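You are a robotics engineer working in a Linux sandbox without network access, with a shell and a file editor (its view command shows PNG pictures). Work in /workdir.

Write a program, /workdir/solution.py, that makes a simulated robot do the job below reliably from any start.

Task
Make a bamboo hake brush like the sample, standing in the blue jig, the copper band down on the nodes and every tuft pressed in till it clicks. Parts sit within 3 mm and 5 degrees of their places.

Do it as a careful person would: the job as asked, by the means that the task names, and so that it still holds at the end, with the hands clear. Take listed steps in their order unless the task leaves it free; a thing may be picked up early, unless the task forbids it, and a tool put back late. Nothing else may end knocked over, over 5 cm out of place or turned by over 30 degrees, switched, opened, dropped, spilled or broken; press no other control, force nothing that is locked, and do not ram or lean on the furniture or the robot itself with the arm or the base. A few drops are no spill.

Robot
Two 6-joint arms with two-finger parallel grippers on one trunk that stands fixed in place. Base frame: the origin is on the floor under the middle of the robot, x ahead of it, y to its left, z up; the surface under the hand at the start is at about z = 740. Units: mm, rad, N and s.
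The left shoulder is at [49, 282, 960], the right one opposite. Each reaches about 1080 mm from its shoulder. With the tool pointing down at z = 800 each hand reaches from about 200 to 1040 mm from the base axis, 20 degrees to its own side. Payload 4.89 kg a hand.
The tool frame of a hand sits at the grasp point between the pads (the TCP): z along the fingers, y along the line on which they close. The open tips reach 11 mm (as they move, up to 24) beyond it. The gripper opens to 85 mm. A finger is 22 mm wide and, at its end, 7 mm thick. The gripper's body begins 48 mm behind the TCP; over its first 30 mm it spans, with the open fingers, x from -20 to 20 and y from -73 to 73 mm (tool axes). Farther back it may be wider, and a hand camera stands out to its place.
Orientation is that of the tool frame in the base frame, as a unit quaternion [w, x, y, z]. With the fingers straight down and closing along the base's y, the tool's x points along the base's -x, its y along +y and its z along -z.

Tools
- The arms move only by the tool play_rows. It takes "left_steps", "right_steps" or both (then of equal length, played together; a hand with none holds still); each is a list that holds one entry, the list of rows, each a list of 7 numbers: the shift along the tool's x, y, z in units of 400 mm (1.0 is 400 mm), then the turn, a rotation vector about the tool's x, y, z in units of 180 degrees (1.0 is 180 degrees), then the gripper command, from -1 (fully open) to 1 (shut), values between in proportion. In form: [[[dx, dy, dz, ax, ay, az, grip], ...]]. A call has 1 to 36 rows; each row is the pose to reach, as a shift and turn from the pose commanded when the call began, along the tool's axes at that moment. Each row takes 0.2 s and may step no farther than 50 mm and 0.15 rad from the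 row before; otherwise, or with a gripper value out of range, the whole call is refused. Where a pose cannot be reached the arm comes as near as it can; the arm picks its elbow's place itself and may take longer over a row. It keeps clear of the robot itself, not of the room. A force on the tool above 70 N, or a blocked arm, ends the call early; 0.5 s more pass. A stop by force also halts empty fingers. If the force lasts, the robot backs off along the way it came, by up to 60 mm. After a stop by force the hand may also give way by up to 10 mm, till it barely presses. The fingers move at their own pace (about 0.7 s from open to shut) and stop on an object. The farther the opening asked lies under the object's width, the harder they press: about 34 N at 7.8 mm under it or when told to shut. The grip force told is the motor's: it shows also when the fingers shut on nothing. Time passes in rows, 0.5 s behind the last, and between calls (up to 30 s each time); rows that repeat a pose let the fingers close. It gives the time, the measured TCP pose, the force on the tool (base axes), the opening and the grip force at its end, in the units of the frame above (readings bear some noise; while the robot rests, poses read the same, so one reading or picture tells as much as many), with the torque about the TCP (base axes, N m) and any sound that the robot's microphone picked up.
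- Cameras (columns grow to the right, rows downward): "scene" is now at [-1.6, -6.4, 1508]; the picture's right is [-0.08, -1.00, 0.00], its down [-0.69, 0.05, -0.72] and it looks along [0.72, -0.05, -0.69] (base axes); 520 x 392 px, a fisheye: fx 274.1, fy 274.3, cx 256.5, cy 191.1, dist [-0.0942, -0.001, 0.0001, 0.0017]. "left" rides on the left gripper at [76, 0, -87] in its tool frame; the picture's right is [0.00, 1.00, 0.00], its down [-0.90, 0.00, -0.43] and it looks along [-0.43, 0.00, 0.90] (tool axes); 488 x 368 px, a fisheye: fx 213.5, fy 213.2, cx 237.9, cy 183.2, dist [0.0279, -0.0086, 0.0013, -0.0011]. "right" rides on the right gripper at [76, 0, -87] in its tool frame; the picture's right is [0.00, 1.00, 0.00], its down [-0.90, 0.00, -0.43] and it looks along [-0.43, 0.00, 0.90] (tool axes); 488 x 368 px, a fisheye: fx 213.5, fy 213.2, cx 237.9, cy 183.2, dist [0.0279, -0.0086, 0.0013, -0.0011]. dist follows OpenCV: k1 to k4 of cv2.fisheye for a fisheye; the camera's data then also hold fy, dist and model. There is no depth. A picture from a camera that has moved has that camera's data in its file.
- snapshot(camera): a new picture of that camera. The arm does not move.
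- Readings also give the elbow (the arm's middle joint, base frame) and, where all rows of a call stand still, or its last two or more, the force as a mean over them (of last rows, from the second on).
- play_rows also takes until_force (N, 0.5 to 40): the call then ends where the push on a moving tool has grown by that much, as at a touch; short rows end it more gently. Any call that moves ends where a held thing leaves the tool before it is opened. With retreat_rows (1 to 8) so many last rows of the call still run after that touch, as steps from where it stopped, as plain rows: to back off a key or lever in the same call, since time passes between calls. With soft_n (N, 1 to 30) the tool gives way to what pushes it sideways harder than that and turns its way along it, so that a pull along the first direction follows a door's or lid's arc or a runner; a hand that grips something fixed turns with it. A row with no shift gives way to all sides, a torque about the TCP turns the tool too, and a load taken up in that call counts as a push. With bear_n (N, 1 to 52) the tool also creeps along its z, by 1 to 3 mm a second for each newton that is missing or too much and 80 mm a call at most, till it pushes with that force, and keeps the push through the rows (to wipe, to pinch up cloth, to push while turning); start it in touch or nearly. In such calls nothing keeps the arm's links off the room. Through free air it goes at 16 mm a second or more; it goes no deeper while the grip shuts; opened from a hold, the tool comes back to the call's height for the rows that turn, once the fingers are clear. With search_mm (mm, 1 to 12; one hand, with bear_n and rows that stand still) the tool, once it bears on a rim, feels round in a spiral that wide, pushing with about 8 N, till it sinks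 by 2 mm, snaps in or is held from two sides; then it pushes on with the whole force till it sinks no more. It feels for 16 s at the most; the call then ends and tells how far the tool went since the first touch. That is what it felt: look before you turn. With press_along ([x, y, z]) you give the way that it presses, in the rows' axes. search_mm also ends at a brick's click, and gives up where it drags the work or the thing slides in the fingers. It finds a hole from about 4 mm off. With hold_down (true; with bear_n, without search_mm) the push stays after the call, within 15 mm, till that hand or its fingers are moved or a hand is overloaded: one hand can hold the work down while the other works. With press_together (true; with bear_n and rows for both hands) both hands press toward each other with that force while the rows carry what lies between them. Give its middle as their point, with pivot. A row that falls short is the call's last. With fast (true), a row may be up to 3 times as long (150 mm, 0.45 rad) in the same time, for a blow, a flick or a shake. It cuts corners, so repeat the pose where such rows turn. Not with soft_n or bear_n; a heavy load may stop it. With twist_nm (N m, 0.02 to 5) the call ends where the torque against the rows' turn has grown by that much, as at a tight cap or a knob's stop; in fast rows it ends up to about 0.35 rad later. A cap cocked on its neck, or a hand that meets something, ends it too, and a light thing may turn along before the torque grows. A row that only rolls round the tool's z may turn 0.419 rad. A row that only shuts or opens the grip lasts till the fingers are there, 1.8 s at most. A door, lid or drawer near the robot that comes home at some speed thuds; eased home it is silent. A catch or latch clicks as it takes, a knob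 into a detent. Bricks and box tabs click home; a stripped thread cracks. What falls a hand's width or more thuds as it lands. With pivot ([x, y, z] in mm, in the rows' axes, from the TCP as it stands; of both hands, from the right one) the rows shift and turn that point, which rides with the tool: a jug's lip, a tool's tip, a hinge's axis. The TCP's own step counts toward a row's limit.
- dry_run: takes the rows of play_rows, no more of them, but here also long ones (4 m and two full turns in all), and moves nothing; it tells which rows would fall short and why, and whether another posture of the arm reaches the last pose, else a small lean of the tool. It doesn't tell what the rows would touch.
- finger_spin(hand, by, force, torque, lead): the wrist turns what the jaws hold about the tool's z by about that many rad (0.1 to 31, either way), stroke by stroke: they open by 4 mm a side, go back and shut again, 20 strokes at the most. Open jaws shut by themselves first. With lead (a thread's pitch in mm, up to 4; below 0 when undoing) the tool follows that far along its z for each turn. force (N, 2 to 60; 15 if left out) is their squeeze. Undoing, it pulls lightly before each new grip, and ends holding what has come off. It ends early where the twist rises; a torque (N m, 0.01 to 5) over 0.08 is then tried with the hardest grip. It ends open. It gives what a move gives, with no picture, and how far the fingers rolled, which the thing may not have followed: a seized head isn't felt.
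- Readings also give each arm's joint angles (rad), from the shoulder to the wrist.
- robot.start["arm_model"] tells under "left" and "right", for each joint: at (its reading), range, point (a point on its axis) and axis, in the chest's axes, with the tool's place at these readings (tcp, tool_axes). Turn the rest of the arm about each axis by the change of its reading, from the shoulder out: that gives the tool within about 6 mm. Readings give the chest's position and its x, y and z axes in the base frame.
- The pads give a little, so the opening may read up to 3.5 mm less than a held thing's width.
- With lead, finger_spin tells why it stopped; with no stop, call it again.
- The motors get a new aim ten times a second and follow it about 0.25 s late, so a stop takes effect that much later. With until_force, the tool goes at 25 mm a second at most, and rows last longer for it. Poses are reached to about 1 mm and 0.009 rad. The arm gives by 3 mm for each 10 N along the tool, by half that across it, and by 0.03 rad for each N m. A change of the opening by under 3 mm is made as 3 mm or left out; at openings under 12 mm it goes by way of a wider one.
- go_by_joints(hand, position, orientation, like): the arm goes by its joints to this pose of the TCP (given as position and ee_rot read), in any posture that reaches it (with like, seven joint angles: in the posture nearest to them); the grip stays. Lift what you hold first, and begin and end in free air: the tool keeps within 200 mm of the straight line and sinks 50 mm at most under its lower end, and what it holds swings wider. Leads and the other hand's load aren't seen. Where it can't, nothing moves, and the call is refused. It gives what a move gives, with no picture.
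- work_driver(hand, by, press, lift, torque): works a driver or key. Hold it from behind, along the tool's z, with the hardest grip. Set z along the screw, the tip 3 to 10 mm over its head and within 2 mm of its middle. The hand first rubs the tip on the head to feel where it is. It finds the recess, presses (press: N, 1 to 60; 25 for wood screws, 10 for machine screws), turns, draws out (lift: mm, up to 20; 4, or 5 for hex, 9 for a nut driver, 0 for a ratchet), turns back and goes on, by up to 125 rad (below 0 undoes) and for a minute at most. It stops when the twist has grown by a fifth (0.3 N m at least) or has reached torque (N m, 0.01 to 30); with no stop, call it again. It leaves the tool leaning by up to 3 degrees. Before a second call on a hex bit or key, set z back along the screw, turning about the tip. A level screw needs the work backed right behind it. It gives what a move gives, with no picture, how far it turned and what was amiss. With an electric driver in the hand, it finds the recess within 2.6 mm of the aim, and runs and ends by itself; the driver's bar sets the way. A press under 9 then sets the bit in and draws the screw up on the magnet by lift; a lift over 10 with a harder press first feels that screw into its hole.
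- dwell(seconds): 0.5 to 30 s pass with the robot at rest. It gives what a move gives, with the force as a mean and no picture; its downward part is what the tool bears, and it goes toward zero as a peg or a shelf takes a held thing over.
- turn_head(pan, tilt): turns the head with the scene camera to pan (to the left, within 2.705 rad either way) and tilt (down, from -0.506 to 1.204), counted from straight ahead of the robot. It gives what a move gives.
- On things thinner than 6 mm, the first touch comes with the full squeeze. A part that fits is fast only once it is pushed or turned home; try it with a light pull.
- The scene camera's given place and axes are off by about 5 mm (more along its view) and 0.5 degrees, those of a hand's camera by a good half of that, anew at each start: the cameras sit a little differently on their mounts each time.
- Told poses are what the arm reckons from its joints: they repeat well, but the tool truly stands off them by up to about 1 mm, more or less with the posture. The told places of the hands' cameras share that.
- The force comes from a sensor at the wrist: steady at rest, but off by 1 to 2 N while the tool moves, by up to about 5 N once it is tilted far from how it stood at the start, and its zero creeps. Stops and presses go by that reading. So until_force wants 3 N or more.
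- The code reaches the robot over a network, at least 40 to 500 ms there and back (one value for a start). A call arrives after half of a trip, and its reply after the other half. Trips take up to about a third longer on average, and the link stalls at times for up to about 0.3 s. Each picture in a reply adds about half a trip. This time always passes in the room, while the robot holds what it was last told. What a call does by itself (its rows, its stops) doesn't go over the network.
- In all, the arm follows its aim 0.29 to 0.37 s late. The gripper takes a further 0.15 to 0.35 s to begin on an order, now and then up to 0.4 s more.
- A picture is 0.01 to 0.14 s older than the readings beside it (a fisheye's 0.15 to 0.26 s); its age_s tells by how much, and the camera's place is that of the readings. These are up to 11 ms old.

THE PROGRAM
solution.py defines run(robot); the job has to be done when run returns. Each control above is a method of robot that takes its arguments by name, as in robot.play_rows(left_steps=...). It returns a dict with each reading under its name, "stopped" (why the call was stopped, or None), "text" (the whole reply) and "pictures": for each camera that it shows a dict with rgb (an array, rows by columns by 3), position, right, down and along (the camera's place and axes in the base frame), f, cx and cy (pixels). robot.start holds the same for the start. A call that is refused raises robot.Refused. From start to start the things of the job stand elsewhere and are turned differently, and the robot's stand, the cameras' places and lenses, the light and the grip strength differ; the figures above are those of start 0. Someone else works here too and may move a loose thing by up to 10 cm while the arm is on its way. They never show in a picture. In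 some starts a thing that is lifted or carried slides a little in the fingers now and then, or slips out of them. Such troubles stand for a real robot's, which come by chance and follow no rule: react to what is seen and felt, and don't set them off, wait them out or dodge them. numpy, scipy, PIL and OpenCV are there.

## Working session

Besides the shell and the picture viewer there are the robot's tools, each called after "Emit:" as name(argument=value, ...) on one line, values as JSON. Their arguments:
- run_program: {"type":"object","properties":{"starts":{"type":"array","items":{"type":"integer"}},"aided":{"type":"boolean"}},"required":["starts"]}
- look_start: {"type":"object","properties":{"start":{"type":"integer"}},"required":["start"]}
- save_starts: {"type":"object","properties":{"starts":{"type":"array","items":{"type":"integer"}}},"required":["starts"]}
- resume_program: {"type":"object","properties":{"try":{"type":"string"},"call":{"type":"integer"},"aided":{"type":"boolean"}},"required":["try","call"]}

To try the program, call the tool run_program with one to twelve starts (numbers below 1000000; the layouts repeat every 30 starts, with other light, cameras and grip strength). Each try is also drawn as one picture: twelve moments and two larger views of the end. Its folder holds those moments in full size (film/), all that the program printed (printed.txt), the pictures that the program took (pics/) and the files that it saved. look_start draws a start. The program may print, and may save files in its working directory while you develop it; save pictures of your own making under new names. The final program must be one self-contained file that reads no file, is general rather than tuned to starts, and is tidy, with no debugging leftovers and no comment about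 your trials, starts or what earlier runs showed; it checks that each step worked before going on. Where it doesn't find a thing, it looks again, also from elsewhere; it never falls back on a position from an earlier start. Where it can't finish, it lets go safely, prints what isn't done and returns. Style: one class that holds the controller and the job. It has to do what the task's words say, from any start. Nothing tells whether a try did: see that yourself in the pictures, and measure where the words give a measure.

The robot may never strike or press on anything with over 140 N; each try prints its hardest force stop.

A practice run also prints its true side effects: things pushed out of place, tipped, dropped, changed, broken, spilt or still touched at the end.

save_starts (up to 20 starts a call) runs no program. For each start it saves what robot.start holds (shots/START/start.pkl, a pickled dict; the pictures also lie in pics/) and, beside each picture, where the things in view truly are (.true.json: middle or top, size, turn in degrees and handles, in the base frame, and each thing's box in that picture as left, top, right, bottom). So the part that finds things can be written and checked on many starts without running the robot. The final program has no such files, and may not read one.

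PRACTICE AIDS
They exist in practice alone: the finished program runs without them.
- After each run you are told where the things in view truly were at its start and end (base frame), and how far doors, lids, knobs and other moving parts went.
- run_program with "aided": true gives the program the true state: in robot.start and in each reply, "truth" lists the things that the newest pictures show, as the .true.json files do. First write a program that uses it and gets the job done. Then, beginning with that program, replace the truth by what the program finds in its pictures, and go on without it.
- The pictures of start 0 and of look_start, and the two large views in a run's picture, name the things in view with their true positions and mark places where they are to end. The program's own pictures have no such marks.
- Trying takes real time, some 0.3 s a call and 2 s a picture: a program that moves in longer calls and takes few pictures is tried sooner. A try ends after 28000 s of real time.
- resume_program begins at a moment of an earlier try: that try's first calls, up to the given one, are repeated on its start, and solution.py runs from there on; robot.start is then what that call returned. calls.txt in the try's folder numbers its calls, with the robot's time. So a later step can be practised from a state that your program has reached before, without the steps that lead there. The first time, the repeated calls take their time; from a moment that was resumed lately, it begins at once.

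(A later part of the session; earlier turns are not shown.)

```bash
cd /workdir; cat src/b_model.py src/c_motion.py src/e_plan.py
```

```text
    # ---- What stands where ----

    @staticmethod
    def solids_of(things):
        return [s for thing in things for s in moved(PARTS[thing.kind].solids, thing.pose)]

    def fixtures(self, without=None):
        things = [thing for thing in [self.jig, *self.built] if thing is not without]
        return BOARD + SAMPLE + self.solids_of(things)

    def others(self, thing=None):
        return self.solids_of([other for other in self.loose if other is not thing])

    def vacancies(self):
        return [(kind, seat) for kind, seat in SEATS
                if not any(thing.kind == kind and distance(thing.pose, seat) < 8 for thing in self.built)]

    @staticmethod
    def gripper(opening):
        """The hand's solids in the tool frame; the first four are the fingers."""
        tip = np.interp(opening, (24, 45, 60, 85), (TIP, 22, 19.2, 11.2))
        links = ((11, 7.5, tip - 8, tip), (11, 13, tip - 30, tip - 8),
                 (14, 22, tip - 44, tip - 30), (20, 34, -55, tip - 42))
        solids = [box('hand', (0, side * (opening + thick) / 2, (back + front) / 2),
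                      (wide, thick / 2, (front - back) / 2))
                  for wide, thick, back, front in links for side in (-1, 1)]
        return solids + [box('hand', (0, 0, -63), (20, 73, 15)),
                         box('hand', (0, 0, -91), (32, 73, 13)),
                         box('hand', (69, 0, -103), (31, 20, 21)),
                         box('hand', (-44, 0, -102), (14, 21, 19)),
                         rod('hand', 45, -290, -101)]

    @staticmethod
    def skin(solids, spacing):
        """Points all over the surface of the solids."""
        clouds = []
        for solid in solids:
            ticks = [np.linspace(-1, 1, int(2 * half / spacing) + 2) for half in solid.half]
            grid = np.stack(np.meshgrid(*ticks), -1).reshape(-1, 3)
            grid = grid[abs(grid).max(1) == 1]
            if solid.round:
                grid[:, :2] /= np.maximum(norm(grid[:, :2], axis=1), 1)[:, None]
            clouds.append(apply(solid.pose, grid * solid.half))
        return np.vstack(clouds)

    @staticmethod
    def height_map(solids, margin):
        """The solids, widened by the margin, seen from above at 1 mm a cell."""
        ring = np.array([(np.cos(a), np.sin(a), z)
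                         for a in np.arange(16) * np.pi / 8 for z in (-1, 1)])
        shapes = []
        for solid in solids:
            points = apply(solid.pose, (ring if solid.round else CORNERS) * solid.half)
            outline = (points[:, None, :2] + margin * ring[::2, :2]).reshape(-1, 2) + (500, 800)
            shapes.append((points[:, 2].max(), cv2.convexHull(np.int32(np.round(outline)))))
        heights = np.full((1601, 1001), -9, np.float32)
        for top, outline in sorted(shapes, key=lambda shape: shape[0]):
            cv2.fillConvexPoly(heights, outline, float(top))
        return heights

    @staticmethod
    def height_at(heights, points):
        cells = np.clip(np.round(points[..., :2] + (500, 800)), 0, (1000, 1600)).astype(int)
        return heights[cells[..., 1], cells[..., 0]]

    def supports(self, solids):
        return self.height_map([solid for solid in solids if solid.face in SUPPORT_FACES], 0)

    def rests(self, kind, pose, heights):
        """Whether the part, so placed, sits in a hole made for it or lies on a surface."""
        if any(name == kind and distance(pose, place) < 5 for name, place in RACK_SLOTS + SEATS):
            return True
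        core = apply(pose, self.skin([box(kind, (0, 0, 0), PARTS[kind].half - 4.5)], 10))
        return abs(pose[2, 3] - self.half_height(kind, pose) - self.height_at(heights, core).max()) < 2

    def clearance(self, heights, points):
        return (points[:, 2] - self.height_at(heights, points)).min()

    def posture(self, hand, tool):
        """Whether the arm reaches the pose, the way it then points, and points on its wrist."""
        board = self.board[hand]
        pose = board @ tool
        side = SIDES[hand]
        shoulder = np.array(self.reading['chest position']) + (60, 420 * side, 0)
        wrist = pose[:3, 3] - 242 * pose[:3, 2]
        x, y, _ = wrist - shoulder
        pan = np.arctan2(y, x) + side * np.arcsin(134 / max(np.hypot(x, y), 135))
        ahead = np.array([np.cos(pan), np.sin(pan), 0])
        across = np.cross(UP, ahead)
        link = np.cross(pose[:3, 2], across)
        joint = wrist - 100 * link / max(norm(link), 1e-6)
        reach = np.hypot((joint - shoulder) @ ahead, joint[2] - shoulder[2])
        spine = np.vstack([np.linspace(wrist, joint, 3),
                           np.linspace(joint, joint + 170 * side * across, 5)])
        points = apply(inv(board), (spine[:, None] + 50 * CORNERS[::2]).reshape(-1, 3))
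        fits = (250 < reach < 795 and norm(link) > 0.45 and points[:, 1].min() > WALL
                and abs(wrapped(heading_of(pose) - pan)) < 145 * DEG)
        return fits, pan - turn_of(board)[2], points

    @staticmethod
    def levelled(kind, pose):
        """The nearest pose in which the part would rest on a flat surface."""
        if kind in ('pipe', 'tuft'):
            axis = pose[:3, 2]
            if abs(axis[2]) < 0.7:
                flat = np.cross(UP, axis)
                pose = nudged(pose, turn=np.arctan2(flat @ pose[:3, 1], flat @ pose[:3, 0]) * axis)
        index = abs(pose[2, :3]).argmax()
        return nudged(pose, turn=turn_between(pose[:3, index] * np.sign(pose[2, index]), UP))

    @staticmethod
    def half_height(kind, pose):
        return abs(pose[2, :3]) @ PARTS[kind].half

    @staticmethod
    def flips_needed(kind, pose):
        """Quarter turns about the closing line that the part needs to be upright."""
        upward = abs(pose[2, 2]) if kind == 'band' else pose[2, 2]
        if upward > 0.7:
            return 0
        if kind in ('pipe', 'tuft'):
            return 1 if upward > -0.7 else 2
        return 1 if abs(pose[2, 1]) > 0.7 else 2

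    # ---- Moving ----

    def told(self, hand):
        w, x, y, z = self.reading[hand + '_ee_rot']
        return frame(self.reading[hand + '_position'], Rotation.from_quat([x, y, z, w]).as_rotvec())

    def tool(self):
        return inv(self.board[self.hand]) @ self.told(self.hand)

    def aim(self):
        return inv(self.board[self.hand]) @ self.aims[self.hand]

    def width(self):
        return self.reading[self.hand + '_grip_width']

    def force(self):
        return self.board[self.hand][:3, :3].T @ self.reading[self.hand + '_ft_force']

    def between(self, start, end, step):
        """Poses from start to end, turning the way that the wrist's range allows."""
        pans = [self.posture(self.hand, pose)[1] for pose in (start, end)]
        first, last = (pan + wrapped(heading_of(pose) - pan) for pose, pan in zip((start, end), pans))
        lean = turn_of(end @ inv(frame(turn=(last - first) * UP) @ start))
        shift = end[:3, 3] - start[:3, 3]
        count = int(max(norm(shift) / step, np.hypot(last - first, norm(lean)) / 0.13)) + 1
        return [nudged(nudged(start, part * shift, part * (last - first) * UP),
                       turn=frame(turn=(part - 1) * (last - first) * UP)[:3, :3] @ (part * lean))
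                for part in np.arange(1, count + 1) / count]

    def path(self, *legs):
        """Rows' poses along legs, each a pose and the step in mm with which to get there."""
        poses = [self.aim()]
        for pose, step in legs:
            poses += self.between(poses[-1], pose, step)
        return poses[1:]

    def play(self, poses, openings=None, touch=None):
        """Moves the hand through the poses; tells whether it was stopped, as by a touch of so many N."""
        hand = self.hand
        options = {'until_force': touch} if touch else {}
        todo = list(zip(poses, openings or [self.openings[hand]] * len(poses)))
        while todo:
            back, rows = inv(self.aim()), [[0.0] * 7]
            for pose, opening in todo[:36]:
                turn = turn_of(back @ pose) / np.pi
                if len(rows) > 1 and norm(turn - rows[-1][3:6]) > 0.146 / np.pi:
                    break
                rows.append([*(back @ pose)[:3, 3] / 400, *turn, 1 - 2 * opening / 85])
            played, todo = todo[:len(rows) - 1], todo[len(rows) - 1:]
            try:
                self.reading = self.robot.play_rows(
                    **{hand + '_steps': [np.array(rows[1:]).tolist()]}, **options)
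            except self.robot.Refused as refusal:
                raise RuntimeError(f'a move was refused ({refusal})') from refusal
            self.clicks += len(re.findall(r'heard:.*(?:snap|click)', self.reading['text']))
            self.openings[hand] = played[-1][1]
            self.follow([pose for pose, _ in played], touch)
            if self.held and self.width() < self.held.width - 4:
                self.held = None
                raise RuntimeError('the part slipped out of the fingers')
            if self.reading['stopped']:
                return True
        return False

    def follow(self, poses, pushing):
        """Keeps track of the pose that the arm is told to hold.

        The tool scatters round that pose from move to move, so one reading counts only in part.
        """
        tool, aim = self.tool(), poses[-1]
        if self.reading['stopped']:
            aim = min(poses, key=lambda pose: distance(pose, tool))
            aim = placed(aim, (*aim[:2, 3], tool[2, 3]))
        gap = (tool - aim)[:3, 3]
        if pushing:
            gap[2] = 0
        if angle_between(tool, aim) > 1.2 * DEG or (self.reading['stopped'] and not pushing):
            aim = tool
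        else:
            aim = nudged(aim, gap if norm(gap) > 2 else 0.35 * gap)
        self.aims[self.hand] = self.board[self.hand] @ aim

    def glide(self, poses, openings):
        """Follows a way that should be free to its end; backs off from whatever it meets there."""
        way, goal = [self.aim(), *poses], poses[-1]
        for _ in range(3):
            if self.play(poses, openings) or norm(self.force()) > 11:
                tool = self.tool()
                reached = min(range(len(way)), key=lambda k: distance(way[k], tool))
                back = [way[0], *(pose for pose in way[:reached] if distance(pose, tool) > 25)]
                self.play(self.path((back[-1], 20)))
                raise RuntimeError(f'the {self.hand} arm met something')
            if distance(self.tool(), goal) < 2.5 and angle_between(self.tool(), goal) < 1.2 * DEG:
                return
            poses, openings = self.path((goal, 30), (goal, 30)), None
        raise RuntimeError(f'the {self.hand} arm fell short')

    def set_opening(self, opening):
        self.play([self.aim()] * 2, [opening] * 2)

    def travel(self, goal, opening=None):
        """Goes to the pose through free air, over whatever stands in the way and off the wall."""
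        def wrist(pose):
            return self.posture(self.hand, pose)[2]

        def through(corners, step):
            return [pose for ends in pairwise(corners) for pose in self.between(*ends, step)]

        start, before = self.aim(), self.openings[self.hand]
        opening = before if opening is None else opening
        solids = self.gripper(before) + self.gripper(opening)
        if self.held:
            solids = self.gripper(self.width()) + moved(PARTS[self.held.kind].solids, self.held.pose)
        points = self.skin(solids, 12)
        unknown = self.unexplored or [STRAYS] * int(norm((goal - start)[:2, 3]) > 60)
        heights = self.height_map(self.fixtures() + self.others() + unknown, 9)

        corners = [start, goal]
        inward = WALL - min(wrist(pose)[:, 1].min() for pose in through(corners, 45))
        if inward > 5:
            corners[1:1] = [nudged(pose, (0, inward, 0)) for pose in corners]
        line = [start] + through(corners, 12)
        gaps = [self.clearance(heights, np.vstack([apply(pose, points), wrist(pose)]))
                - (24 if self.held else 10) for pose in line]
        lift, rest = [], through(corners, 45)
        if min(gaps) < 0:
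            level = max(pose[2, 3] - gap for pose, gap in zip(line, gaps))
            corners = [nudged(pose, max(level - pose[2, 3], 0) * UP) for pose in corners]
            rise = corners[0][2, 3] - start[2, 3]
            if rise:
                lift = self.path((nudged(start, min(rise, 26) * UP), 14), (corners[0], 45))
            rest = lift[-1:] + through(corners, 45) + self.between(corners[-1], goal, 35)
        rest += [goal] * 2
        self.glide(lift + rest, [before] * len(lift) + [opening] * len(rest))

    def park(self):
        x, y, z = PARKING
        goal = placed(downward(0), (x, y * SIDES[self.hand], z))
        if distance(self.aims[self.hand], goal) > 10:
            self.travel(inv(self.board[self.hand]) @ goal)

    def use(self, hand):
        """Makes this hand the working one, with the other out of its way."""
        if hand != self.hand:
            self.park()
            self.hand = hand

    def hands_for(self, position):
        y = apply(self.board[self.hand], position)[1]
        return sorted(SIDES, key=lambda hand: -SIDES[hand] * y - 110 * (hand == self.hand))

    @staticmethod
    def camera_over(point, heading, share=1.0):
        """The tool pose that puts the camera at the point, or only part of the way towards it."""
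        tool = downward(heading)
        return placed(tool, np.array(point) - tool[:3, :3] @ (CAMERA * (share, 1, 1)))

    # ---- Planning ----

    def ground(self, solids):
        """Height maps of the solids: for the fingers at each fit, for the body, and for room."""
        tall = [solid for solid in solids if solid.pose[2, 3] > 60]
        return SimpleNamespace(fingers=[self.height_map(solids, margin) for _, margin in FITS],
                               body=self.height_map(solids, 6),
                               room=np.maximum(self.height_map(solids, 28), self.height_map(tall, 85)))

    def has_room(self, hand, tool, opening, fit, ground):
        reaches, _, wrist = self.posture(hand, tool)
        if opening not in self.skins:
            solids = self.gripper(opening)
            self.skins[opening] = self.skin(solids[:4], 3), self.skin(solids[4:], 9)
        fingers, body = self.skins[opening]
        return (reaches and self.clearance(ground.fingers[fit], apply(tool, fingers)) > 1
                and self.clearance(ground.body, np.vstack([apply(tool, body), wrist])) > 5)

    def holds(self, kind, level):
        """Where fingers can close on a part at rest: their heading, its width, offsets and effort.

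        The offsets are from the part's middle along the pads. A lying tuft is best taken by its
        hair, but where there is no room beside it, from end to end.
        """
        part, standing = PARTS[kind], self.half_height(kind, level) > 20
        if standing and part.solids[0].round:
            return [(heading * DEG, part.width, offset, abs(offset) / 4)
                    for heading in range(-180, 180, 15) for offset in (0, 5, -5)]
        holds = []
        for axis, sign in product(range(3), (1, -1)):
            if part.half[axis] < 30 and abs(level[2, axis]) < 0.5:
                heading = np.arctan2(-sign * level[0, axis], sign * level[1, axis])
                endwise = part.half[axis] > 20
                best, reach = 0, 6 if standing or endwise else part.half.max() - 6
                if kind == 'tuft' and not endwise:
                    best, reach = 10 * level[:3, 2] @ downward(heading)[:3, 0], 18
                holds += [(heading, 2 * part.half[axis], best + step, abs(step) / 4 + 25 * endwise)
                          for step in (0, 6, -6, 12, -12, 18, -18, 28, -28, 36, -36, 48, -48)
                          if abs(step) <= reach]
        return holds

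    def grasps(self, thing, ground, pitches, plain=False):
        """Ways to take the part, easiest first: hand, tool in the part's frame, pitch, opening."""
        def effort(option):
            hand, (heading, _, _, awkward), pitch, depth, fit = option
            return (8 * hands.index(hand) + abs(wrapped(heading - usual)) / 2 + awkward
                    + pitches.index(pitch) + (depths[0] - depth) / 2 + 2.5 * fit)

        kind, part = thing.kind, PARTS[thing.kind]
        level = self.levelled(kind, thing.pose)
        top, middle = self.half_height(kind, level), level[:3, 3]
        standing = top > 20
        depths = [part.depth, max(part.depth - 6, 12)] if standing else [min(part.depth, 2 * top - 1.5)]
        usual = SEAT_HEADINGS[kind][0] * DEG if standing else heading_of(self.aim())
        hands = self.hands_for(middle)
        holds = [hold for hold in self.holds(kind, level) if not (plain and hold[2])]
        options = product(hands, holds, pitches, depths, range(len(FITS)))
        for hand, (heading, width, offset, _), pitch, depth, fit in sorted(options, key=effort):
            tool = downward(heading, pitch * DEG)
            pad = (0, 0, TIP - 10) if standing else (-7 * np.sign(round(tool[2, 0], 3)), 0, TIP - 3)
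            position = middle + offset * downward(heading)[:3, 0] - tool[:3, :3] @ pad
            opening = width + 2 * FITS[fit][0]
            position[2] = level[2, 3] + top - depth - TIP * tool[2, 2] + 11 * abs(tool[2, 0])
            grasp = inv(level) @ placed(tool, position)
            if self.has_room(hand, thing.pose @ grasp, opening, fit, ground):
                yield hand, grasp, pitch, opening

    def set_downs(self, thing, hand, grasp, pitch, opening, ground):
        """Transfers that leave the part in an open place on the board, nearest first."""
        spots = np.array(list(product(range(-140, 141, 20), range(-420, 421, 35), [0])), float)
        spots = spots[self.height_at(ground.room, spots) == 0]
        ranges = norm((spots - thing.pose[:3, 3])[:, :2], axis=1)
        start = heading_of(thing.pose @ grasp)
        headings = sorted(np.arange(-180, 180, 45) * DEG, key=lambda h: abs(wrapped(h - start)))
        outline = CORNERS * PARTS[thing.kind].half
        for spot, heading in product(spots[np.argsort(ranges + 500 * (ranges < 30))[:40]], headings):
            goal = downward(heading, pitch * DEG) @ inv(grasp)
            goal = placed(goal, spot + self.half_height(thing.kind, goal) * UP)
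            if ((self.height_at(ground.room, apply(goal, outline)) <= 0).all()
                    and self.has_room(hand, goal @ grasp, opening, 0, ground)):
                yield Transfer(hand, grasp, opening, goal, False)

    def direct(self, thing, seat, ground):
        """A transfer straight into the seat, if there is one."""
        if self.flips_needed(thing.kind, thing.pose):
            return None
        for hand, grasp, _, opening in self.grasps(thing, ground, (0,), plain=True):
            start = heading_of(thing.pose @ grasp)
            for heading in sorted(SEAT_HEADINGS[thing.kind], key=lambda h: abs(h * DEG - start)):
                goal = placed(downward(heading * DEG) @ inv(grasp), seat[:3, 3])
                if self.posture(hand, goal @ grasp)[0]:
                    return Transfer(hand, grasp, opening, goal, True)
        return None

    def flips(self, thing, now, later):
        """Transfers that bring the part a quarter turn nearer to upright."""
        needed = self.flips_needed(thing.kind, thing.pose)
        grasps = self.grasps(thing, now, (-45, -60, 45, 30, -30, 60)) if needed else ()
        for hand, grasp, pitch, opening in islice(grasps, 30):
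            after = pitch - 90 * np.sign(pitch)
            if self.flips_needed(thing.kind, downward(0, after * DEG) @ inv(grasp)) < needed:
                yield from islice(self.set_downs(thing, hand, grasp, after, opening, later), 6)

    def shifts(self, thing, now, later):
        """Transfers that only move the part to an open place."""
        for way in islice(self.grasps(thing, now, (0, 20, -20, 35, -35, 50, -50, 58, -58)), 6):
            yield from islice(self.set_downs(thing, *way, later), 24)

    def route(self, thing, seat, now, later):
        """The first transfer on a way that ends with the part in its seat, or None."""
        transfer = self.direct(thing, seat, later)
        if transfer:
            return transfer
        for transfer in chain(islice(self.flips(thing, now or later, later), 12),
                              self.shifts(thing, now, later) if now else ()):
            if self.route(thing_at(thing.kind, transfer.goal), seat, None, later):
                return transfer
        return None

    def choose(self, things, seat, coming=()):
        """One of the things and its next transfer; failing that, a neighbour to move away.

        The solids that are coming will stand in the way of all but this transfer.
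        """
        def grounds(thing, extra):
            solids = self.fixtures() + self.others(thing)
            now = self.ground(solids)
            return now, self.ground(solids + extra) if extra else now

        maps = [grounds(thing, list(coming)) for thing in things]
        direct = [(thing, self.direct(thing, seat, later)) for thing, (_, later) in zip(things, maps)]
        direct = [(thing, transfer) for thing, transfer in direct if transfer]
        if direct:
            return min(direct, key=lambda pair: distance(pair[0].pose, seat) - 100 * pair[1].opening)
        for thing, (now, later) in zip(things, maps):
            transfer = self.route(thing, seat, now, later)
            if transfer:
                return thing, transfer
        for thing in things:
            surroundings = box('wood', (*thing.pose[:2, 3], 0), (85, 85, 1))
            for other in sorted(self.loose, key=lambda other: distance(other.pose, thing.pose)):
                if other is not thing and distance(other.pose, thing.pose) < 110:
                    for transfer in self.shifts(other, *grounds(other, [surroundings, *coming])):
                        return other, transfer
        raise RuntimeError(f'no room to take a {things[0].kind}')
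```

```bash
cd /workdir; cat src/d_vision.py; cat dev/wrap.py dev/opt.sh dev/t11.py
```

```text
    # ---- Seeing ----

    def look(self):
        """A picture from the working hand, with each pixel's chance of having each colour."""
        hand = self.hand
        shot = self.robot.snapshot(camera=hand)['pictures'][hand]
        axes = np.column_stack([shot['right'], shot['down'], shot['along']])
        image = cv2.GaussianBlur(shot['rgb'].astype(np.float32), (0, 0), 0.7)
        logs = np.log(image + 2)
        tone = np.dstack([-np.diff(logs), np.log(image.mean(-1) + 2)])
        wood = tone[(abs(tone - (0.21, 0.37, 5.0)) < (0.11, 0.11, 0.7)).all(-1)]
        if len(wood) > 4000 or hand not in self.wood:
            self.wood[hand] = np.median(wood, 0) if len(wood) else np.array([0.2, 0.35, 5.0])
        tone = np.float32(tone - self.wood[hand])
        odds = {}
        for name, mean, spread, (ab, ac, bc) in COLOURS:
            shape = np.linalg.cholesky(np.outer(spread, spread) * [[1, ab, ac], [ab, 1, bc], [ac, bc, 1]])
            off = np.square((tone - np.float32(mean)) @ np.float32(inv(shape).T)).sum(-1)
            odds[name] = odds.get(name, 0) + (1 + off / 6) ** -4.5 / float(np.diag(shape).prod())
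        total = sum(odds.values())
        odds['hair'], odds['tip'] = odds['hair'] + odds['tip'], 0.6 * odds['hair'] + odds['tip']
        return SimpleNamespace(
            hand=hand, lens=shot, image=image, light=tone[..., 2],
            chance={name: value / total for name, value in odds.items()},
            told=frame(shot['position'], Rotation.from_matrix(axes).as_rotvec()),
            gripper=moved(self.gripper(self.width()), self.told(hand)))

    def eye(self, view):
        return inv(self.board[view.hand]) @ view.told @ self.mount[view.hand]

    def fingers_in(self, view):
        return moved(view.gripper[:10], inv(self.board[view.hand]))

    @staticmethod
    def bend(lens, angle):
        return angle * np.polyval([*lens['dist'][::-1], 1], angle ** 2)

    def project(self, view, eye, points):
        lens = view.lens
        local = (points - eye[:3, 3]) @ eye[:3, :3]
        off = np.maximum(norm(local[..., :2], axis=-1, keepdims=True), 1e-9)
        bent = self.bend(lens, np.minimum(np.arctan2(off, local[..., 2:]), 1.5))
        return local[..., :2] / off * bent * (lens['f'], lens['fy']) + (lens['cx'], lens['cy'])

    def rays(self, view, eye, pixels):
        lens = view.lens
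        flat = (pixels - (lens['cx'], lens['cy'])) / (lens['f'], lens['fy'])
        bent = np.maximum(norm(flat, axis=-1, keepdims=True), 1e-9)
        table = np.linspace(0, 1.5, 300)
        angle = np.interp(bent, self.bend(lens, table), table)
        return np.concatenate([flat / bent * np.sin(angle), np.cos(angle)], -1) @ eye[:3, :3].T

    @staticmethod
    def in_picture(view, pixels):
        """Whether the pixels lie in the lens's circle and above the gripper's body."""
        height, width = view.light.shape
        inside = norm(pixels - (width / 2, height / 2), axis=-1) < 0.467 * width
        return inside & (pixels[..., 1] > 3) & (pixels[..., 1] < 0.79 * height)

    @staticmethod
    def trace(solids, origins, rays):
        """For each ray, the distance to the first solid that it meets and that solid's index."""
        depth, index = np.full(len(rays), np.inf), np.full(len(rays), -1)
        for number, solid in enumerate(solids):
            axes = solid.pose[:3, :3].T
            start = axes @ np.atleast_2d(origins - solid.pose[:3, 3]).T
            way = axes @ rays.T + 1e-12
            middle, spread = -start / way, solid.half[:, None] / abs(way)
            if solid.round:
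                square = way[0] ** 2 + way[1] ** 2
                middle[:2] = -(start[0] * way[0] + start[1] * way[1]) / square
                gap = middle[0] ** 2 - (start[0] ** 2 + start[1] ** 2 - solid.half[0] ** 2) / square
                spread[:2] = np.sign(gap) * np.sqrt(abs(gap))
            enter, leave = (middle - spread).max(0), (middle + spread).min(0)
            hit = (enter < leave) & (enter > 0) & (enter < depth)
            depth[hit], index[hit] = enter[hit], number
        return depth, index

    @staticmethod
    def towards(solids, origin, rays):
        """Those of the solids that may lie in the bundle of rays."""
        middle = rays.mean(0) / norm(rays.mean(0))
        cone = np.arccos(np.clip((rays @ middle).min(), -1, 1))
        offsets = np.array([solid.pose[:3, 3] for solid in solids]).reshape(-1, 3) - origin
        sizes = np.array([norm(solid.half) for solid in solids])
        ranges = norm(offsets, axis=1)
        angles = np.arccos(np.clip(offsets @ middle / ranges, -1, 1))
        near = (ranges < sizes) | (angles < cone + np.arcsin(np.minimum(sizes / ranges, 1)))
        return [solid for solid, keep in zip(solids, near) if keep]

    def judge(self, kind, poses, views, around, taken=(), faces=PLAIN_FACES):
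        """A function that tells how well a pose near these explains the pictures.

        It gives the score, the share of the part's pixels that have the right colour, and their
        number. Only the given faces count, and no pixels that are hidden by the solids around
        or show the taken ones.
        """
        part = PARTS[kind]
        corners = np.vstack([apply(pose, CORNERS * (part.half + 7)) for pose in poses])
        bundles = []
        for view in views:
            eye = self.eye(view)
            outline = self.project(view, eye, corners)
            low = np.maximum(outline.min(0), 0).astype(int)
            high = np.minimum(outline.max(0), view.light.shape[::-1]).astype(int)
            if (high <= low).any():
                continue
            stride = int(np.sqrt(np.prod(high - low) / 2500)) + 1
            pixels = np.mgrid[low[0]:high[0]:stride, low[1]:high[1]:stride].reshape(2, -1).T
            pixels = pixels[self.in_picture(view, pixels)]
            if not len(pixels):
                continue
            rays, origin = self.rays(view, eye, pixels), eye[:3, 3]
            limit = self.trace(self.towards(around + self.fingers_in(view), origin, rays),
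                               origin, rays)[0] + 1
            if taken:
                limit[self.trace(self.towards(taken, origin, rays), origin, rays)[1] >= 0] = 0
            at = pixels[:, 1], pixels[:, 0]
            chances = [view.chance[solid.face][at] if solid.face in faces else np.zeros(len(rays))
                       for solid in part.solids]
            bundles.append(np.column_stack([np.tile(origin, (len(rays), 1)), rays, limit,
                                            np.full(len(rays), stride ** 2), view.light[at], *chances]))
        data = np.vstack(bundles or [np.zeros((0, 9 + len(part.solids)))])
        origins, rays, (limit, area, light), chances = data[:, :3], data[:, 3:6], data[:, 6:9].T, data[:, 9:]
        holes = np.array([solid.face == 'hole' for solid in part.solids])
        plain = np.array([solid.face in faces for solid in part.solids])

        def verdict(pose):
            depth, index = self.trace(moved(part.solids, pose), origins, rays)
            seen = np.flatnonzero(depth < limit)
            body, hollow = seen[plain[index[seen]]], seen[holes[index[seen]]]
            if not len(body):
                return 0.0, 0.0, 0.0
            size = area[body].sum()
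            share = chances[body, index[body]] @ area[body] / size
            score = 2 * (share - 0.8 * LEAST_SHARE[kind]) * size
            if len(hollow):
                darker = light[body].mean() - light[hollow].mean()
                score += area[hollow].sum() * np.clip(2 * darker, -1, 1.5)
            return score, share, size
        return verdict

    @staticmethod
    def freedoms(kind, pose, tumbled=False):
        """Ways in which a resting part can be off, each about 1 mm at the part's ends."""
        part = PARTS[kind]
        ways = np.diag([1, 1, 1, *[1 / part.half.max()] * 3])
        if tumbled:
            return ways
        standing_rod = part.solids[0].round and abs(pose[2, 2]) > 0.7
        return ways[[0, 1] if standing_rod else [0, 1, 5]]

    @staticmethod
    def align(verdict, pose, ways, steps=(4, 2, 1, 0.5)):
        """Slides the pose along the ways as long as that explains the pictures better."""
        best = verdict(pose)[0]
        for step in steps:
            for _ in range(6):
                before = best
                for way in step * np.vstack([ways, -ways]):
                    trial = nudged(pose, way[:3], way[3:])
                    score = verdict(trial)[0]
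                    if score > best:
                        pose, best = trial, score
                if best == before:
                    break
        return pose

    @staticmethod
    def contours(solid, origin):
        """Points and directions along the solid's edges and, for a rod, its outline."""
        half, lines = solid.half, []
        if solid.round:
            angles = np.arange(40) * np.pi / 20
            circle = np.column_stack([np.cos(angles), np.sin(angles), 0 * angles])
            lines += [(circle * half + z * UP, np.cross(UP, circle)) for z in (-half[2], half[2])]
            x, y, _ = apply(inv(solid.pose), origin)
            spread = np.arccos(min(half[0] / max(np.hypot(x, y), 1e-6), 1))
            sides = np.arctan2(y, x) + np.array([-spread, spread])
            rails = [(2, half * (np.cos(a), np.sin(a), 0)) for a in sides] if spread else []
        else:
            rails = [(axis, half * corner * (np.arange(3) != axis))
                     for axis in range(3) for corner in CORNERS if corner[axis] > 0]
        for axis, middle in rails:
            along = np.outer(np.arange(1.5 - half[axis], half[axis] - 1, 1.5), np.eye(3)[axis])
            lines.append((middle + along, np.tile(np.eye(3)[axis], (len(along), 1))))
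        points, directions = map(np.vstack, zip(*lines))
        return apply(solid.pose, points), directions @ solid.pose[:3, :3].T

    def edges(self, view, kind, pose, around):
        """The part's edges that the picture should show.

        Gives their points, their pixels, the directions across them, a number for the two faces
        that meet there, and the picture's colours at quarter pixels across them.
        """
        eye = self.eye(view)
        origin = eye[:3, 3]
        own = moved(PARTS[kind].solids, pose)
        points, directions = map(np.vstack, zip(*(self.contours(solid, origin) for solid in own)))
        pixels = self.project(view, eye, points)
        along = self.project(view, eye, points + 0.1 * directions) - pixels
        normals = along[:, ::-1] * (1, -1) / np.maximum(norm(along, axis=1), 1e-9)[:, None]
        keep = self.in_picture(view, pixels) & (norm(along, axis=1) > 0.02)

        sides = np.array([0, -1.6, -0.5, 0.5, 1.6])[:, None, None]
        rays = self.rays(view, eye, pixels + sides * normals).reshape(-1, 3)
        scene = widened(own, -0.02) + self.towards(around + self.fingers_in(view), origin, rays)
        depth, index = (result.reshape(5, -1) for result in self.trace(scene, origin, rays))
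        names = sorted({solid.face for solid in scene} | {'hand'})
        faces = np.array([names.index(solid.face) for solid in scene] + [-1])[index[1:]]
        reach = norm(points - origin, axis=1)
        keep &= (depth[0] > reach - 0.5) & (faces != names.index('hand')).all(0)
        keep &= (faces[0] == faces[1]) & (faces[1] != faces[2]) & (faces[2] == faces[3])
        keep &= ~((index[2:4] >= len(own)) & (depth[2:4] < reach + 3)).any(0)
        normals[faces[1] > faces[2]] *= -1
        points, pixels, normals = points[keep], pixels[keep], normals[keep]
        pairs = np.sort(faces[1:3, keep], 0).T @ (100, 1)

        samples = pixels[:, None] + ACROSS[:, None] * normals[:, None]
        profiles = np.stack([map_coordinates(view.image[..., channel], samples.T[::-1], order=3,
                                             prefilter=False, mode='nearest').T
                             for channel in range(3)], -1)
        return points, pixels, normals, pairs, profiles

    def match_edges(self, view, kind, pose, around):
        """Finds the part's edges in the picture near where the pose puts them.

        Gives the edge points in the part's frame, the pixels where they are seen, the
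        directions across the edges, and weights.
        """
        points, pixels, normals, pairs, profiles = self.edges(view, kind, pose, around)
        slopes, weights = np.zeros(profiles.shape[:2]), np.zeros(len(points))
        for pair in np.unique(pairs):
            group = pairs == pair
            contrast = (profiles[group, 15] - profiles[group, 5]).mean(0)
            slopes[group] = np.gradient(profiles[group] @ contrast / (norm(contrast) + 1e-6), 0.25, axis=1)
            weights[group] = 1 / max(group.sum(), 25)
        peak = slopes[:, 1:-1].argmax(1) + 1
        left, top, right = (slopes[np.arange(len(peak)), peak + k] for k in (-1, 0, 1))
        found = ACROSS[peak] + 0.125 * (right - left) / np.maximum(2 * top - left - right, 1e-6)
        good = (top >= np.maximum(left, right)) & (top > 1.5)
        weights *= top ** 2 / (top ** 2 + 36)
        return (apply(inv(pose), points[good]), (pixels + found[:, None] * normals)[good],
                normals[good], weights[good])

    def solve(self, model, matches, spreads, noise):
        """The parameters, expected within their spreads, that lay the edges where they are seen.

        For each view's matches, the model turns the parameters into the poses of eye and part.
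        The noise is the error, in pixels, that the points of one edge have in common.
        """
        def errors(values):
            gaps = []
            for view, (points, pixels, normals, _) in matches:
                eye, pose = model(view, values)
                gaps.append(((self.project(view, eye, apply(pose, points)) - pixels) * normals).sum(1))
            return np.concatenate(gaps)

        weights = np.concatenate([match[3] for _, match in matches]) / noise ** 2
        prior = np.diag(1 / np.square(spreads))
        values = np.zeros(len(spreads))
        for scale in (4, 1.5, 0.7, 0.4, 0.4):
            gaps = errors(values)
            slopes = np.array([errors(values + 0.01 * unit) - gaps for unit in np.eye(len(values))]) / 0.01
            weighted = slopes * weights / (1 + (gaps / scale) ** 2)
            values = values - np.linalg.solve(weighted @ slopes.T + prior,
                                              weighted @ gaps + prior @ values)
        return values

    def sharpen(self, kind, expected, pose, views, around, ways, spreads):
        """Fits the part's edges, starting from the pose, within the spreads of the expected one."""
        def model(view, values):
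            twist = values @ ways
            return self.eye(view), nudged(expected, twist[:3], twist[3:])

        for _ in range(2):
            matches = [(view, self.match_edges(view, kind, pose, around)) for view in views]
            pose = model(views[0], self.solve(model, matches, spreads, 0.3))[1]
< truncated lines 279-295 >
...] + line[-1]) / 2 - line.min() for line in lines]
            right = dips[0] > dips[1]
        return pose if right else pose @ frame(turn=(np.pi, 0, 0))

    def measure(self, thing, views):
        """Updates the pose of a resting thing from close pictures, the first from above it."""
        def judged(pose):
            return self.judge(kind, [pose], views[-1:], around, taken)(pose)[:2]

        kind, around = thing.kind, self.fixtures() + self.others(thing)
        taken = widened(self.others(thing), 1)
        pose = self.align(self.judge(kind, [thing.pose], views, around, taken), thing.pose,
                          self.freedoms(kind, thing.pose))
        score, share = judged(pose)
        if len(views) == 1:
            for rival in self.find(kind, views, self.guesses(kind, views, around), around):
                own, portion = judged(rival.pose)
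                if share < LEAST_SHARE[kind] or (distance(rival.pose, pose) < 60 and own > 1.4 * score):
                    pose, score, share = rival.pose, own, portion
        if share < LEAST_SHARE[kind]:
            self.loose = [other for other in self.loose if other is not thing]
            raise RuntimeError(f'the {kind} is not where it was')
        if kind == 'pipe':
            pose = self.end_for_end(pose, views[0])
        ways = self.freedoms(kind, pose)
        thing.pose = self.sharpen(kind, pose, pose, views, around, ways, [2] * len(ways))

    def patches(self, kind, view, around):
        """Rays to the patches of the part's colour that the parts around do not account for."""
        eye = self.eye(view)
        mask = np.uint8(view.chance[KEY_COLOURS[kind]] > 0.5)
        if kind != 'tuft':
            mask = cv2.morphologyEx(mask, cv2.MORPH_OPEN, np.ones((2, 2)))
        pixels = np.argwhere(mask)[:, ::-1]
        known = widened(parts_among(around) + self.fingers_in(view), 3)
        hidden = self.trace(known, eye[:3, 3], self.rays(view, eye, pixels))[1] >= 0
        mask[tuple(pixels[hidden | ~self.in_picture(view, pixels)].T[::-1])] = 0
        _, _, stats, centres = cv2.connectedComponentsWithStats(mask)
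        areas, centres = stats[1:, cv2.CC_STAT_AREA], centres[1:]
        order = [k for k in np.argsort(-areas) if areas[k] >= (5 if kind == 'tuft' else 40)]
        rays = self.rays(view, eye, centres[order])
        return rays[rays[:, 2] < -0.35][:8]

    def guesses(self, kind, views, around):
        """Groups of poses at rest, each of which would show the part at a patch of its colour."""
        part = PARTS[kind]
        key = next(s.pose[:3, 3] for s in part.solids if s.face == KEY_COLOURS[kind]) * UP
        heights, groups = self.supports(around), []
        for view in views:
            origin = self.eye(view)[:3, 3]
            for ray, (turn, span, supports) in product(self.patches(kind, view, around), STANCES[kind]):
                stance = frame(turn=np.array(turn) * DEG)
                for support in supports:
                    level = support + self.half_height(kind, stance) + apply(stance, key)[2]
                    point = origin + ray * (level - origin[2]) / ray[2]
                    borne = (abs(self.height_at(heights, point + 8 * CORNERS) - support) < 1).any()
                    if borne and not any(
                            turn == other and norm(point - place) < 6 for other, place, _ in groups):
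                        poses = [nudged(stance, turn=yaw * DEG * UP) for yaw in range(0, span, 15)]
                        groups.append((turn, point, [placed(p, point - apply(p, key)) for p in poses]))
        return [poses for _, _, poses in groups]

    def stands_out(self, kind, pose, views, around, taken):
        """Whether the colour ends on both sides of the part, as it does not on a large patch."""
        shifts = [(2 * PARTS[kind].half[0] + 8) * np.array([np.cos(a), np.sin(a), 0])
                  for a in np.arange(4) * np.pi / 4]
        pairs = [[nudged(pose, shift), nudged(pose, -shift)] for shift in shifts]
        verdict = self.judge(kind, sum(pairs, []), views, around, taken)
        return any(max(verdict(other)[1] for other in pair) < 0.7 * LEAST_SHARE[kind]
                   for pair in pairs)

    def find(self, kind, views, groups, around):
        """The parts of this kind that the pictures show near the groups of poses, best first."""
        known, heights, offers = parts_among(around), self.supports(around), []
        for poses in groups:
            verdict = self.judge(kind, poses, views, around, known)
            pose = max(poses, key=lambda option: verdict(option)[0])
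            if verdict(pose)[1] > 0.45 * LEAST_SHARE[kind]:
                verdict = self.judge(kind, [pose], views, around, known)
                pose = self.align(verdict, pose, self.freedoms(kind, pose), (4, 2, 1))
                if self.rests(kind, pose, heights):
                    offers.append((verdict(pose)[0], pose))
        found = []
        for score, pose in sorted(offers, key=lambda offer: -offer[0]):
            if score > 0 and all(distance(pose, other.pose) > 11 for other in found):
                taken = known + widened(self.solids_of(found), 1)
                own, share, size = self.judge(kind, [pose], views, around, taken)(pose)
                _, key_share, key_size = self.judge(kind, [pose], views, around, taken,
                                                    [KEY_COLOURS[kind]])(pose)
                if (own > 0.4 * score and share > LEAST_SHARE[kind] and size > 80
                        and key_share > 0.2 and key_share * key_size > 8
                        and self.stands_out(kind, pose, views, around, taken)):
                    found.append(thing_at(kind, pose))
        return found



# ======== practice-only logging wrapper ========
import pickle, time, traceback
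np.set_printoptions(suppress=True, precision=2, linewidth=220)
LIMIT = 760; SLIDE = 0; OVERRIDE = False; DROP = 0
NAMES = {'bar': 'butt bar', 'pipe': 'bamboo pipe', 'band': 'copper band', 'tuft': 'hair tuft'}
_log = open('log.txt', 'w'); _print = print
def print(*a, **k):
    _print(*a, file=_log, flush=True)
    if str(a[0]).startswith(('Trouble', 'Not ', 'The ', 'ABORT')): _print(str(a[0])[:110])
def _d(p): return '%s z%s y%.1f' % (np.round(p[:3, 3], 2), np.round(p[:3, 2], 3), np.rad2deg(np.arctan2(p[1, 1], p[0, 1])))
class Proxy:
    def __init__(s, r, m): s.r, s.m, s.start, s.Refused, s.n = r, m, r.start, r.Refused, 0
    def play_rows(s, **k):
        s.n += 1; r = s.r.play_rows(**k); s.m.truth = r.get('truth'); h = s.m.hand
        s.m.calls.append((s.n, h, {q: v for q, v in r.items() if q not in ('pictures',)}, k))
        m = s.m
        if r['time'] > LIMIT: raise SystemExit
        if m.held and m.truth:
            c = [t for t in m.truth if NAMES[m.held.kind] in t['name']]; T = frame(r[h + '_position'], Rotation.from_quat(np.roll(r[h + '_ee_rot'], -1)).as_rotvec())
            t = min(c, key=lambda t: norm(t['centre'] - apply(T, m.held.pose[:3, 3]))) if c else None
            if t:
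                now = apply(inv(T), np.array(t['centre'])); was = getattr(m.held, 'true', now); m.held.true = now
                if norm(now - was) > 1.6: m.say('    !!SLID', m.held.kind, now - was, 'tilt', t['tilt'], 'w', r[h + '_grip_width'], r[h + '_grip_force'], 'touch' * ('until_force' in k))
        extra = [l for l in r['text'].split('\n') if l.startswith('heard')]
        if extra: s.m.say('   ', extra)
        return r
    def snapshot(s, **k):
        s.n += 1; r = s.r.snapshot(**k); s.m.truth = r.get('truth'); return r
class Dev(BrushMaker):
    def __init__(s, robot):
        s.rng = np.random.default_rng(int(abs(robot.start['left_position'][0]) * 10)); s.truth = None; s.calls = []; s.views = []; s.events = []; s.t0 = time.time(); s.tag = ''
        BrushMaker.__init__(s, Proxy(robot, s))
    def say(s, *a): print('%6.1f #%d' % (s.reading['time'], s.robot.n), *a, flush=True)
    def true(s, kind, pose):
        c = [t for t in (s.truth or []) if NAMES.get(kind, 'jig') in t['name']]
        if not c: return ''
        p = (s.board[s.hand] @ pose)[:3, 3]; t = min(c, key=lambda t: norm(t['centre'] - p))
        return ' | est-true %s yaw %s tilt %s' % (np.round(p - t['centre'], 1), t.get('yaw'), t.get('tilt'))
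    def look(s):
        v = BrushMaker.look(s); v.id = len(s.views); h = s.hand
        s.views.append(dict(id=v.id, call=s.robot.n, hand=h, shot=v.lens, reading={q: w for q, w in s.reading.items() if q not in ('pictures', 'arm_model')}, truth=s.truth,
                            held=s.held and dict(vars(s.held)), loose=[(t.kind, t.pose) for t in s.loose], built=[(t.kind, t.pose) for t in s.built], by=traceback.extract_stack()[-2].name, board=s.board[h], mount=s.mount[h]))
        return v
    def calibrate(s):
        r = BrushMaker.calibrate(s); h = s.hand
        s.say('calibrated', h, 'mount', s.mount[h][:3, 3], turn_of(s.mount[h]) / DEG, 'board', s.board[h][:3, 3], turn_of(s.board[h])[2] / DEG, s.true('jig', JIG)); return r
    def take_stock(s, views):
        t = time.process_time(); r = BrushMaker.take_stock(s, views); s.say('stock', r, 'views', [v.id for v in views], 'cpu %.1f' % (time.process_time() - t))
        for q in s.loose: print('        ', q.kind, _d(q.pose), s.true(q.kind, q.pose))
        return r
    def choose(s, *a):
        t = time.process_time(); th, tr = BrushMaker.choose(s, *a); g = th.pose @ tr.grasp; e = tr.goal @ tr.grasp
        s.say('CHOOSE', th.kind, _d(th.pose), tr.hand, 'head %.0f pitch %.0f open %.1f' % (heading_of(g) / DEG, np.arcsin(g[2, 0]) / DEG, tr.opening), 'final' if tr.final else 'to %s head %.0f pitch %.0f' % (_d(tr.goal), heading_of(e) / DEG, np.arcsin(e[2, 0]) / DEG), 'cpu %.1f' % (time.process_time() - t)); return th, tr
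    def measure(s, th, views):
        p = th.pose
        try: BrushMaker.measure(s, th, views)
        finally: s.events.append(('measure', th.kind, p, th.pose, [v.id for v in views])); s.say('  measure', [v.id for v in views], 'moved', th.pose[:3, 3] - p[:3, 3], _d(th.pose), s.true(th.kind, th.pose))
    def set_opening(s, o):
        th = getattr(s, 'picking', None)
        if o == 0 and th and s.half_height(th.kind, th.pose) > 7.2 and s.troubles == 0 and s.rng.random() < SLIDE:
            deep = min(PARTS[th.kind].depth, 2 * s.half_height(th.kind, th.pose) - 1.5)
            dz = s.rng.uniform(1, min(18, deep - 4)); sw = s.rng.uniform(-11, 11) * DEG; a = s.aim()
            pad = apply(a, (TIP - 10) * UP); g = frame(pad + dz / 2 * UP) @ frame(turn=sw * a[:3, 1]) @ frame(dz / 2 * UP - pad) @ a
            s.play(s.path((g, 5), (g, 5))); s.fake = inv(s.tool()) @ th.pose; s.say('  test slide %.1f %.1f' % (dz, sw / DEG))
        BrushMaker.set_opening(s, o)
    def pick(s, th, tr):
        s.picking = th; s.fake = None
        try: r = BrushMaker.pick(s, th, tr)
        finally: s.picking = None
        if r and s.fake is not None:
            s.fake[1, 3] = s.held.pose[1, 3]; s.held.fake = s.fake
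        if r and s.truth:
            T = s.told(s.hand); s.held.true = apply(inv(T), np.array(min([t for t in s.truth if NAMES[th.kind] in t['name']], key=lambda t: norm(t['centre'] - apply(T, s.held.pose[:3, 3])))['centre']))
        s.say('  picked', r, 'w', s.width(), s.reading[s.hand + '_grip_force'], s.true(th.kind, s.tool() @ s.held.pose) if r else ''); return r
    def check_held(s, v):
        p = s.held.pose; r = BrushMaker.check_held(s, v); q = s.held.pose; s.events.append(('held', s.held.kind, p, q, v.id))
        s.say('  held', v.id, 'SLID' * s.held.slid, 'shift', q[:3, 3] - p[:3, 3], 'turn', turn_of(q @ inv(p)) / DEG, 'w', s.width(), s.true(s.held.kind, r))
        f = getattr(s.held, 'fake', None)
        if f is not None:
            e = -PARTS[s.held.kind].half[2] * UP; s.say('  test error foot', apply(q, e) - apply(f, e), 'swing', turn_of(q @ inv(f)) / DEG); s.held.fake = None
            if OVERRIDE: s.held.pose = f; r = s.tool() @ f
        return r
    def remeasure(s, th, v):
        p = th.pose; r = BrushMaker.remeasure(s, th, v); s.events.append(('remeasure', th.kind, p, th.pose, v.id)); e = PARTS[th.kind].half[2] * UP
        s.say('  remeasure', v.id, th.kind, 'share %.2f' % r, 'top', apply(th.pose, e), 'moved', apply(th.pose, e) - apply(p, e), s.true(th.kind, th.pose)); return r
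    def insert(s, home):
        s.home = home
        try: return BrushMaker.insert(s, home)
        finally: s.home = None
    def play(s, poses, openings=None, touch=None):
        r = BrushMaker.play(s, poses, openings, touch); home = getattr(s, 'home', None)
        if touch and (s.held or touch > 10): s.say('    touch', touch, r, 'tool', s.tool()[:3, 3] - (home[:3, 3] if home is not None else 0), 'F', s.force(), s.held and s.true(s.held.kind, s.tool() @ s.held.pose))
        return r
    def glide(s, poses, openings):
        if s.held and not getattr(s.held, 'carried', 0):
            s.held.carried = 1
            if len(poses) > 7 and s.troubles == 0 and s.rng.random() < DROP:
                k = s.rng.integers(5, len(poses)); held, s.held = s.held, None; s.say('  test drop', held.kind, 'row', k, 'of', len(poses), (poses[k - 2] @ held.pose)[:3, 3])
                s.play(poses[:k], [0] * (k - 4) + [held.width + 14] * 4); s.play([s.aim()] * 3); s.held = held; s.play([s.aim()] * 3, [0] * 3)
        BrushMaker.glide(s, poses, openings)
    def let_go(s):
        r = BrushMaker.let_go(s); s.say('  let go', _d(r.pose), s.true(r.kind, r.pose), 'real %.0f' % (time.time() - s.t0)); return r
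def run(robot):
    m = Dev(robot)
    try: m.run()
    except SystemExit: print('ABORTED')
    except Exception: traceback.print_exc(file=__import__('sys').stdout)
    m.say('end, real %.0f' % (time.time() - m.t0))
    pickle.dump(dict(views=m.views, events=m.events, calls=m.calls, board=m.board, mount=m.mount), open('log.pkl', 'wb'))
#!/bin/sh
# usage: dev/opt.sh 'SLIDE = 1; OVERRIDE = True'
cd /workdir; ./mk.sh; sed -i "s/^LIMIT = 760.*/&; $1/" solution.py; grep -n "^LIMIT" solution.py
from off import *
ims=[]
for a in sys.argv[1:]:
    r,ids=a.split('='); L=Log(r); m=L.m
    for i in map(int,ids.split(',')):
        v=L.view(i); k=m.held.kind; f=getattr(m.held,'fake',None); pose=m.tool()@(m.held.pose if f is None else f)
        eye=m.eye(v); o=m.project(v,eye,(m.tool()@m.held.pose)[:3,3][None])[0].astype(int); h=int(os.environ.get('H',62)); crop=(o[0]-30,o[1]-h,o[0]+30,o[1]+h); S=3
        a1=gam(cv2.resize(v.lens['rgb'][crop[1]:crop[3],crop[0]:crop[2]],None,fx=S,fy=S,interpolation=cv2.INTER_CUBIC),.8)
        if os.environ.get('FIT'): pose=m.check_held(v)
        a2=overlay(m,v,moved(PARTS[k].solids,pose)+m.fingers_in(v),S,crop)
        a3=cv2.resize(classes(v)[crop[1]:crop[3],crop[0]:crop[2]],None,fx=S,fy=S,interpolation=cv2.INTER_NEAREST)
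        cv2.putText(a1,f'{r} {i}',(3,14),0,.5,(255,255,255))
        ims.append(np.vstack([a1,a2,a3]))
cv2.imwrite('v/a.png',np.hstack(ims)[...,::-1])
```

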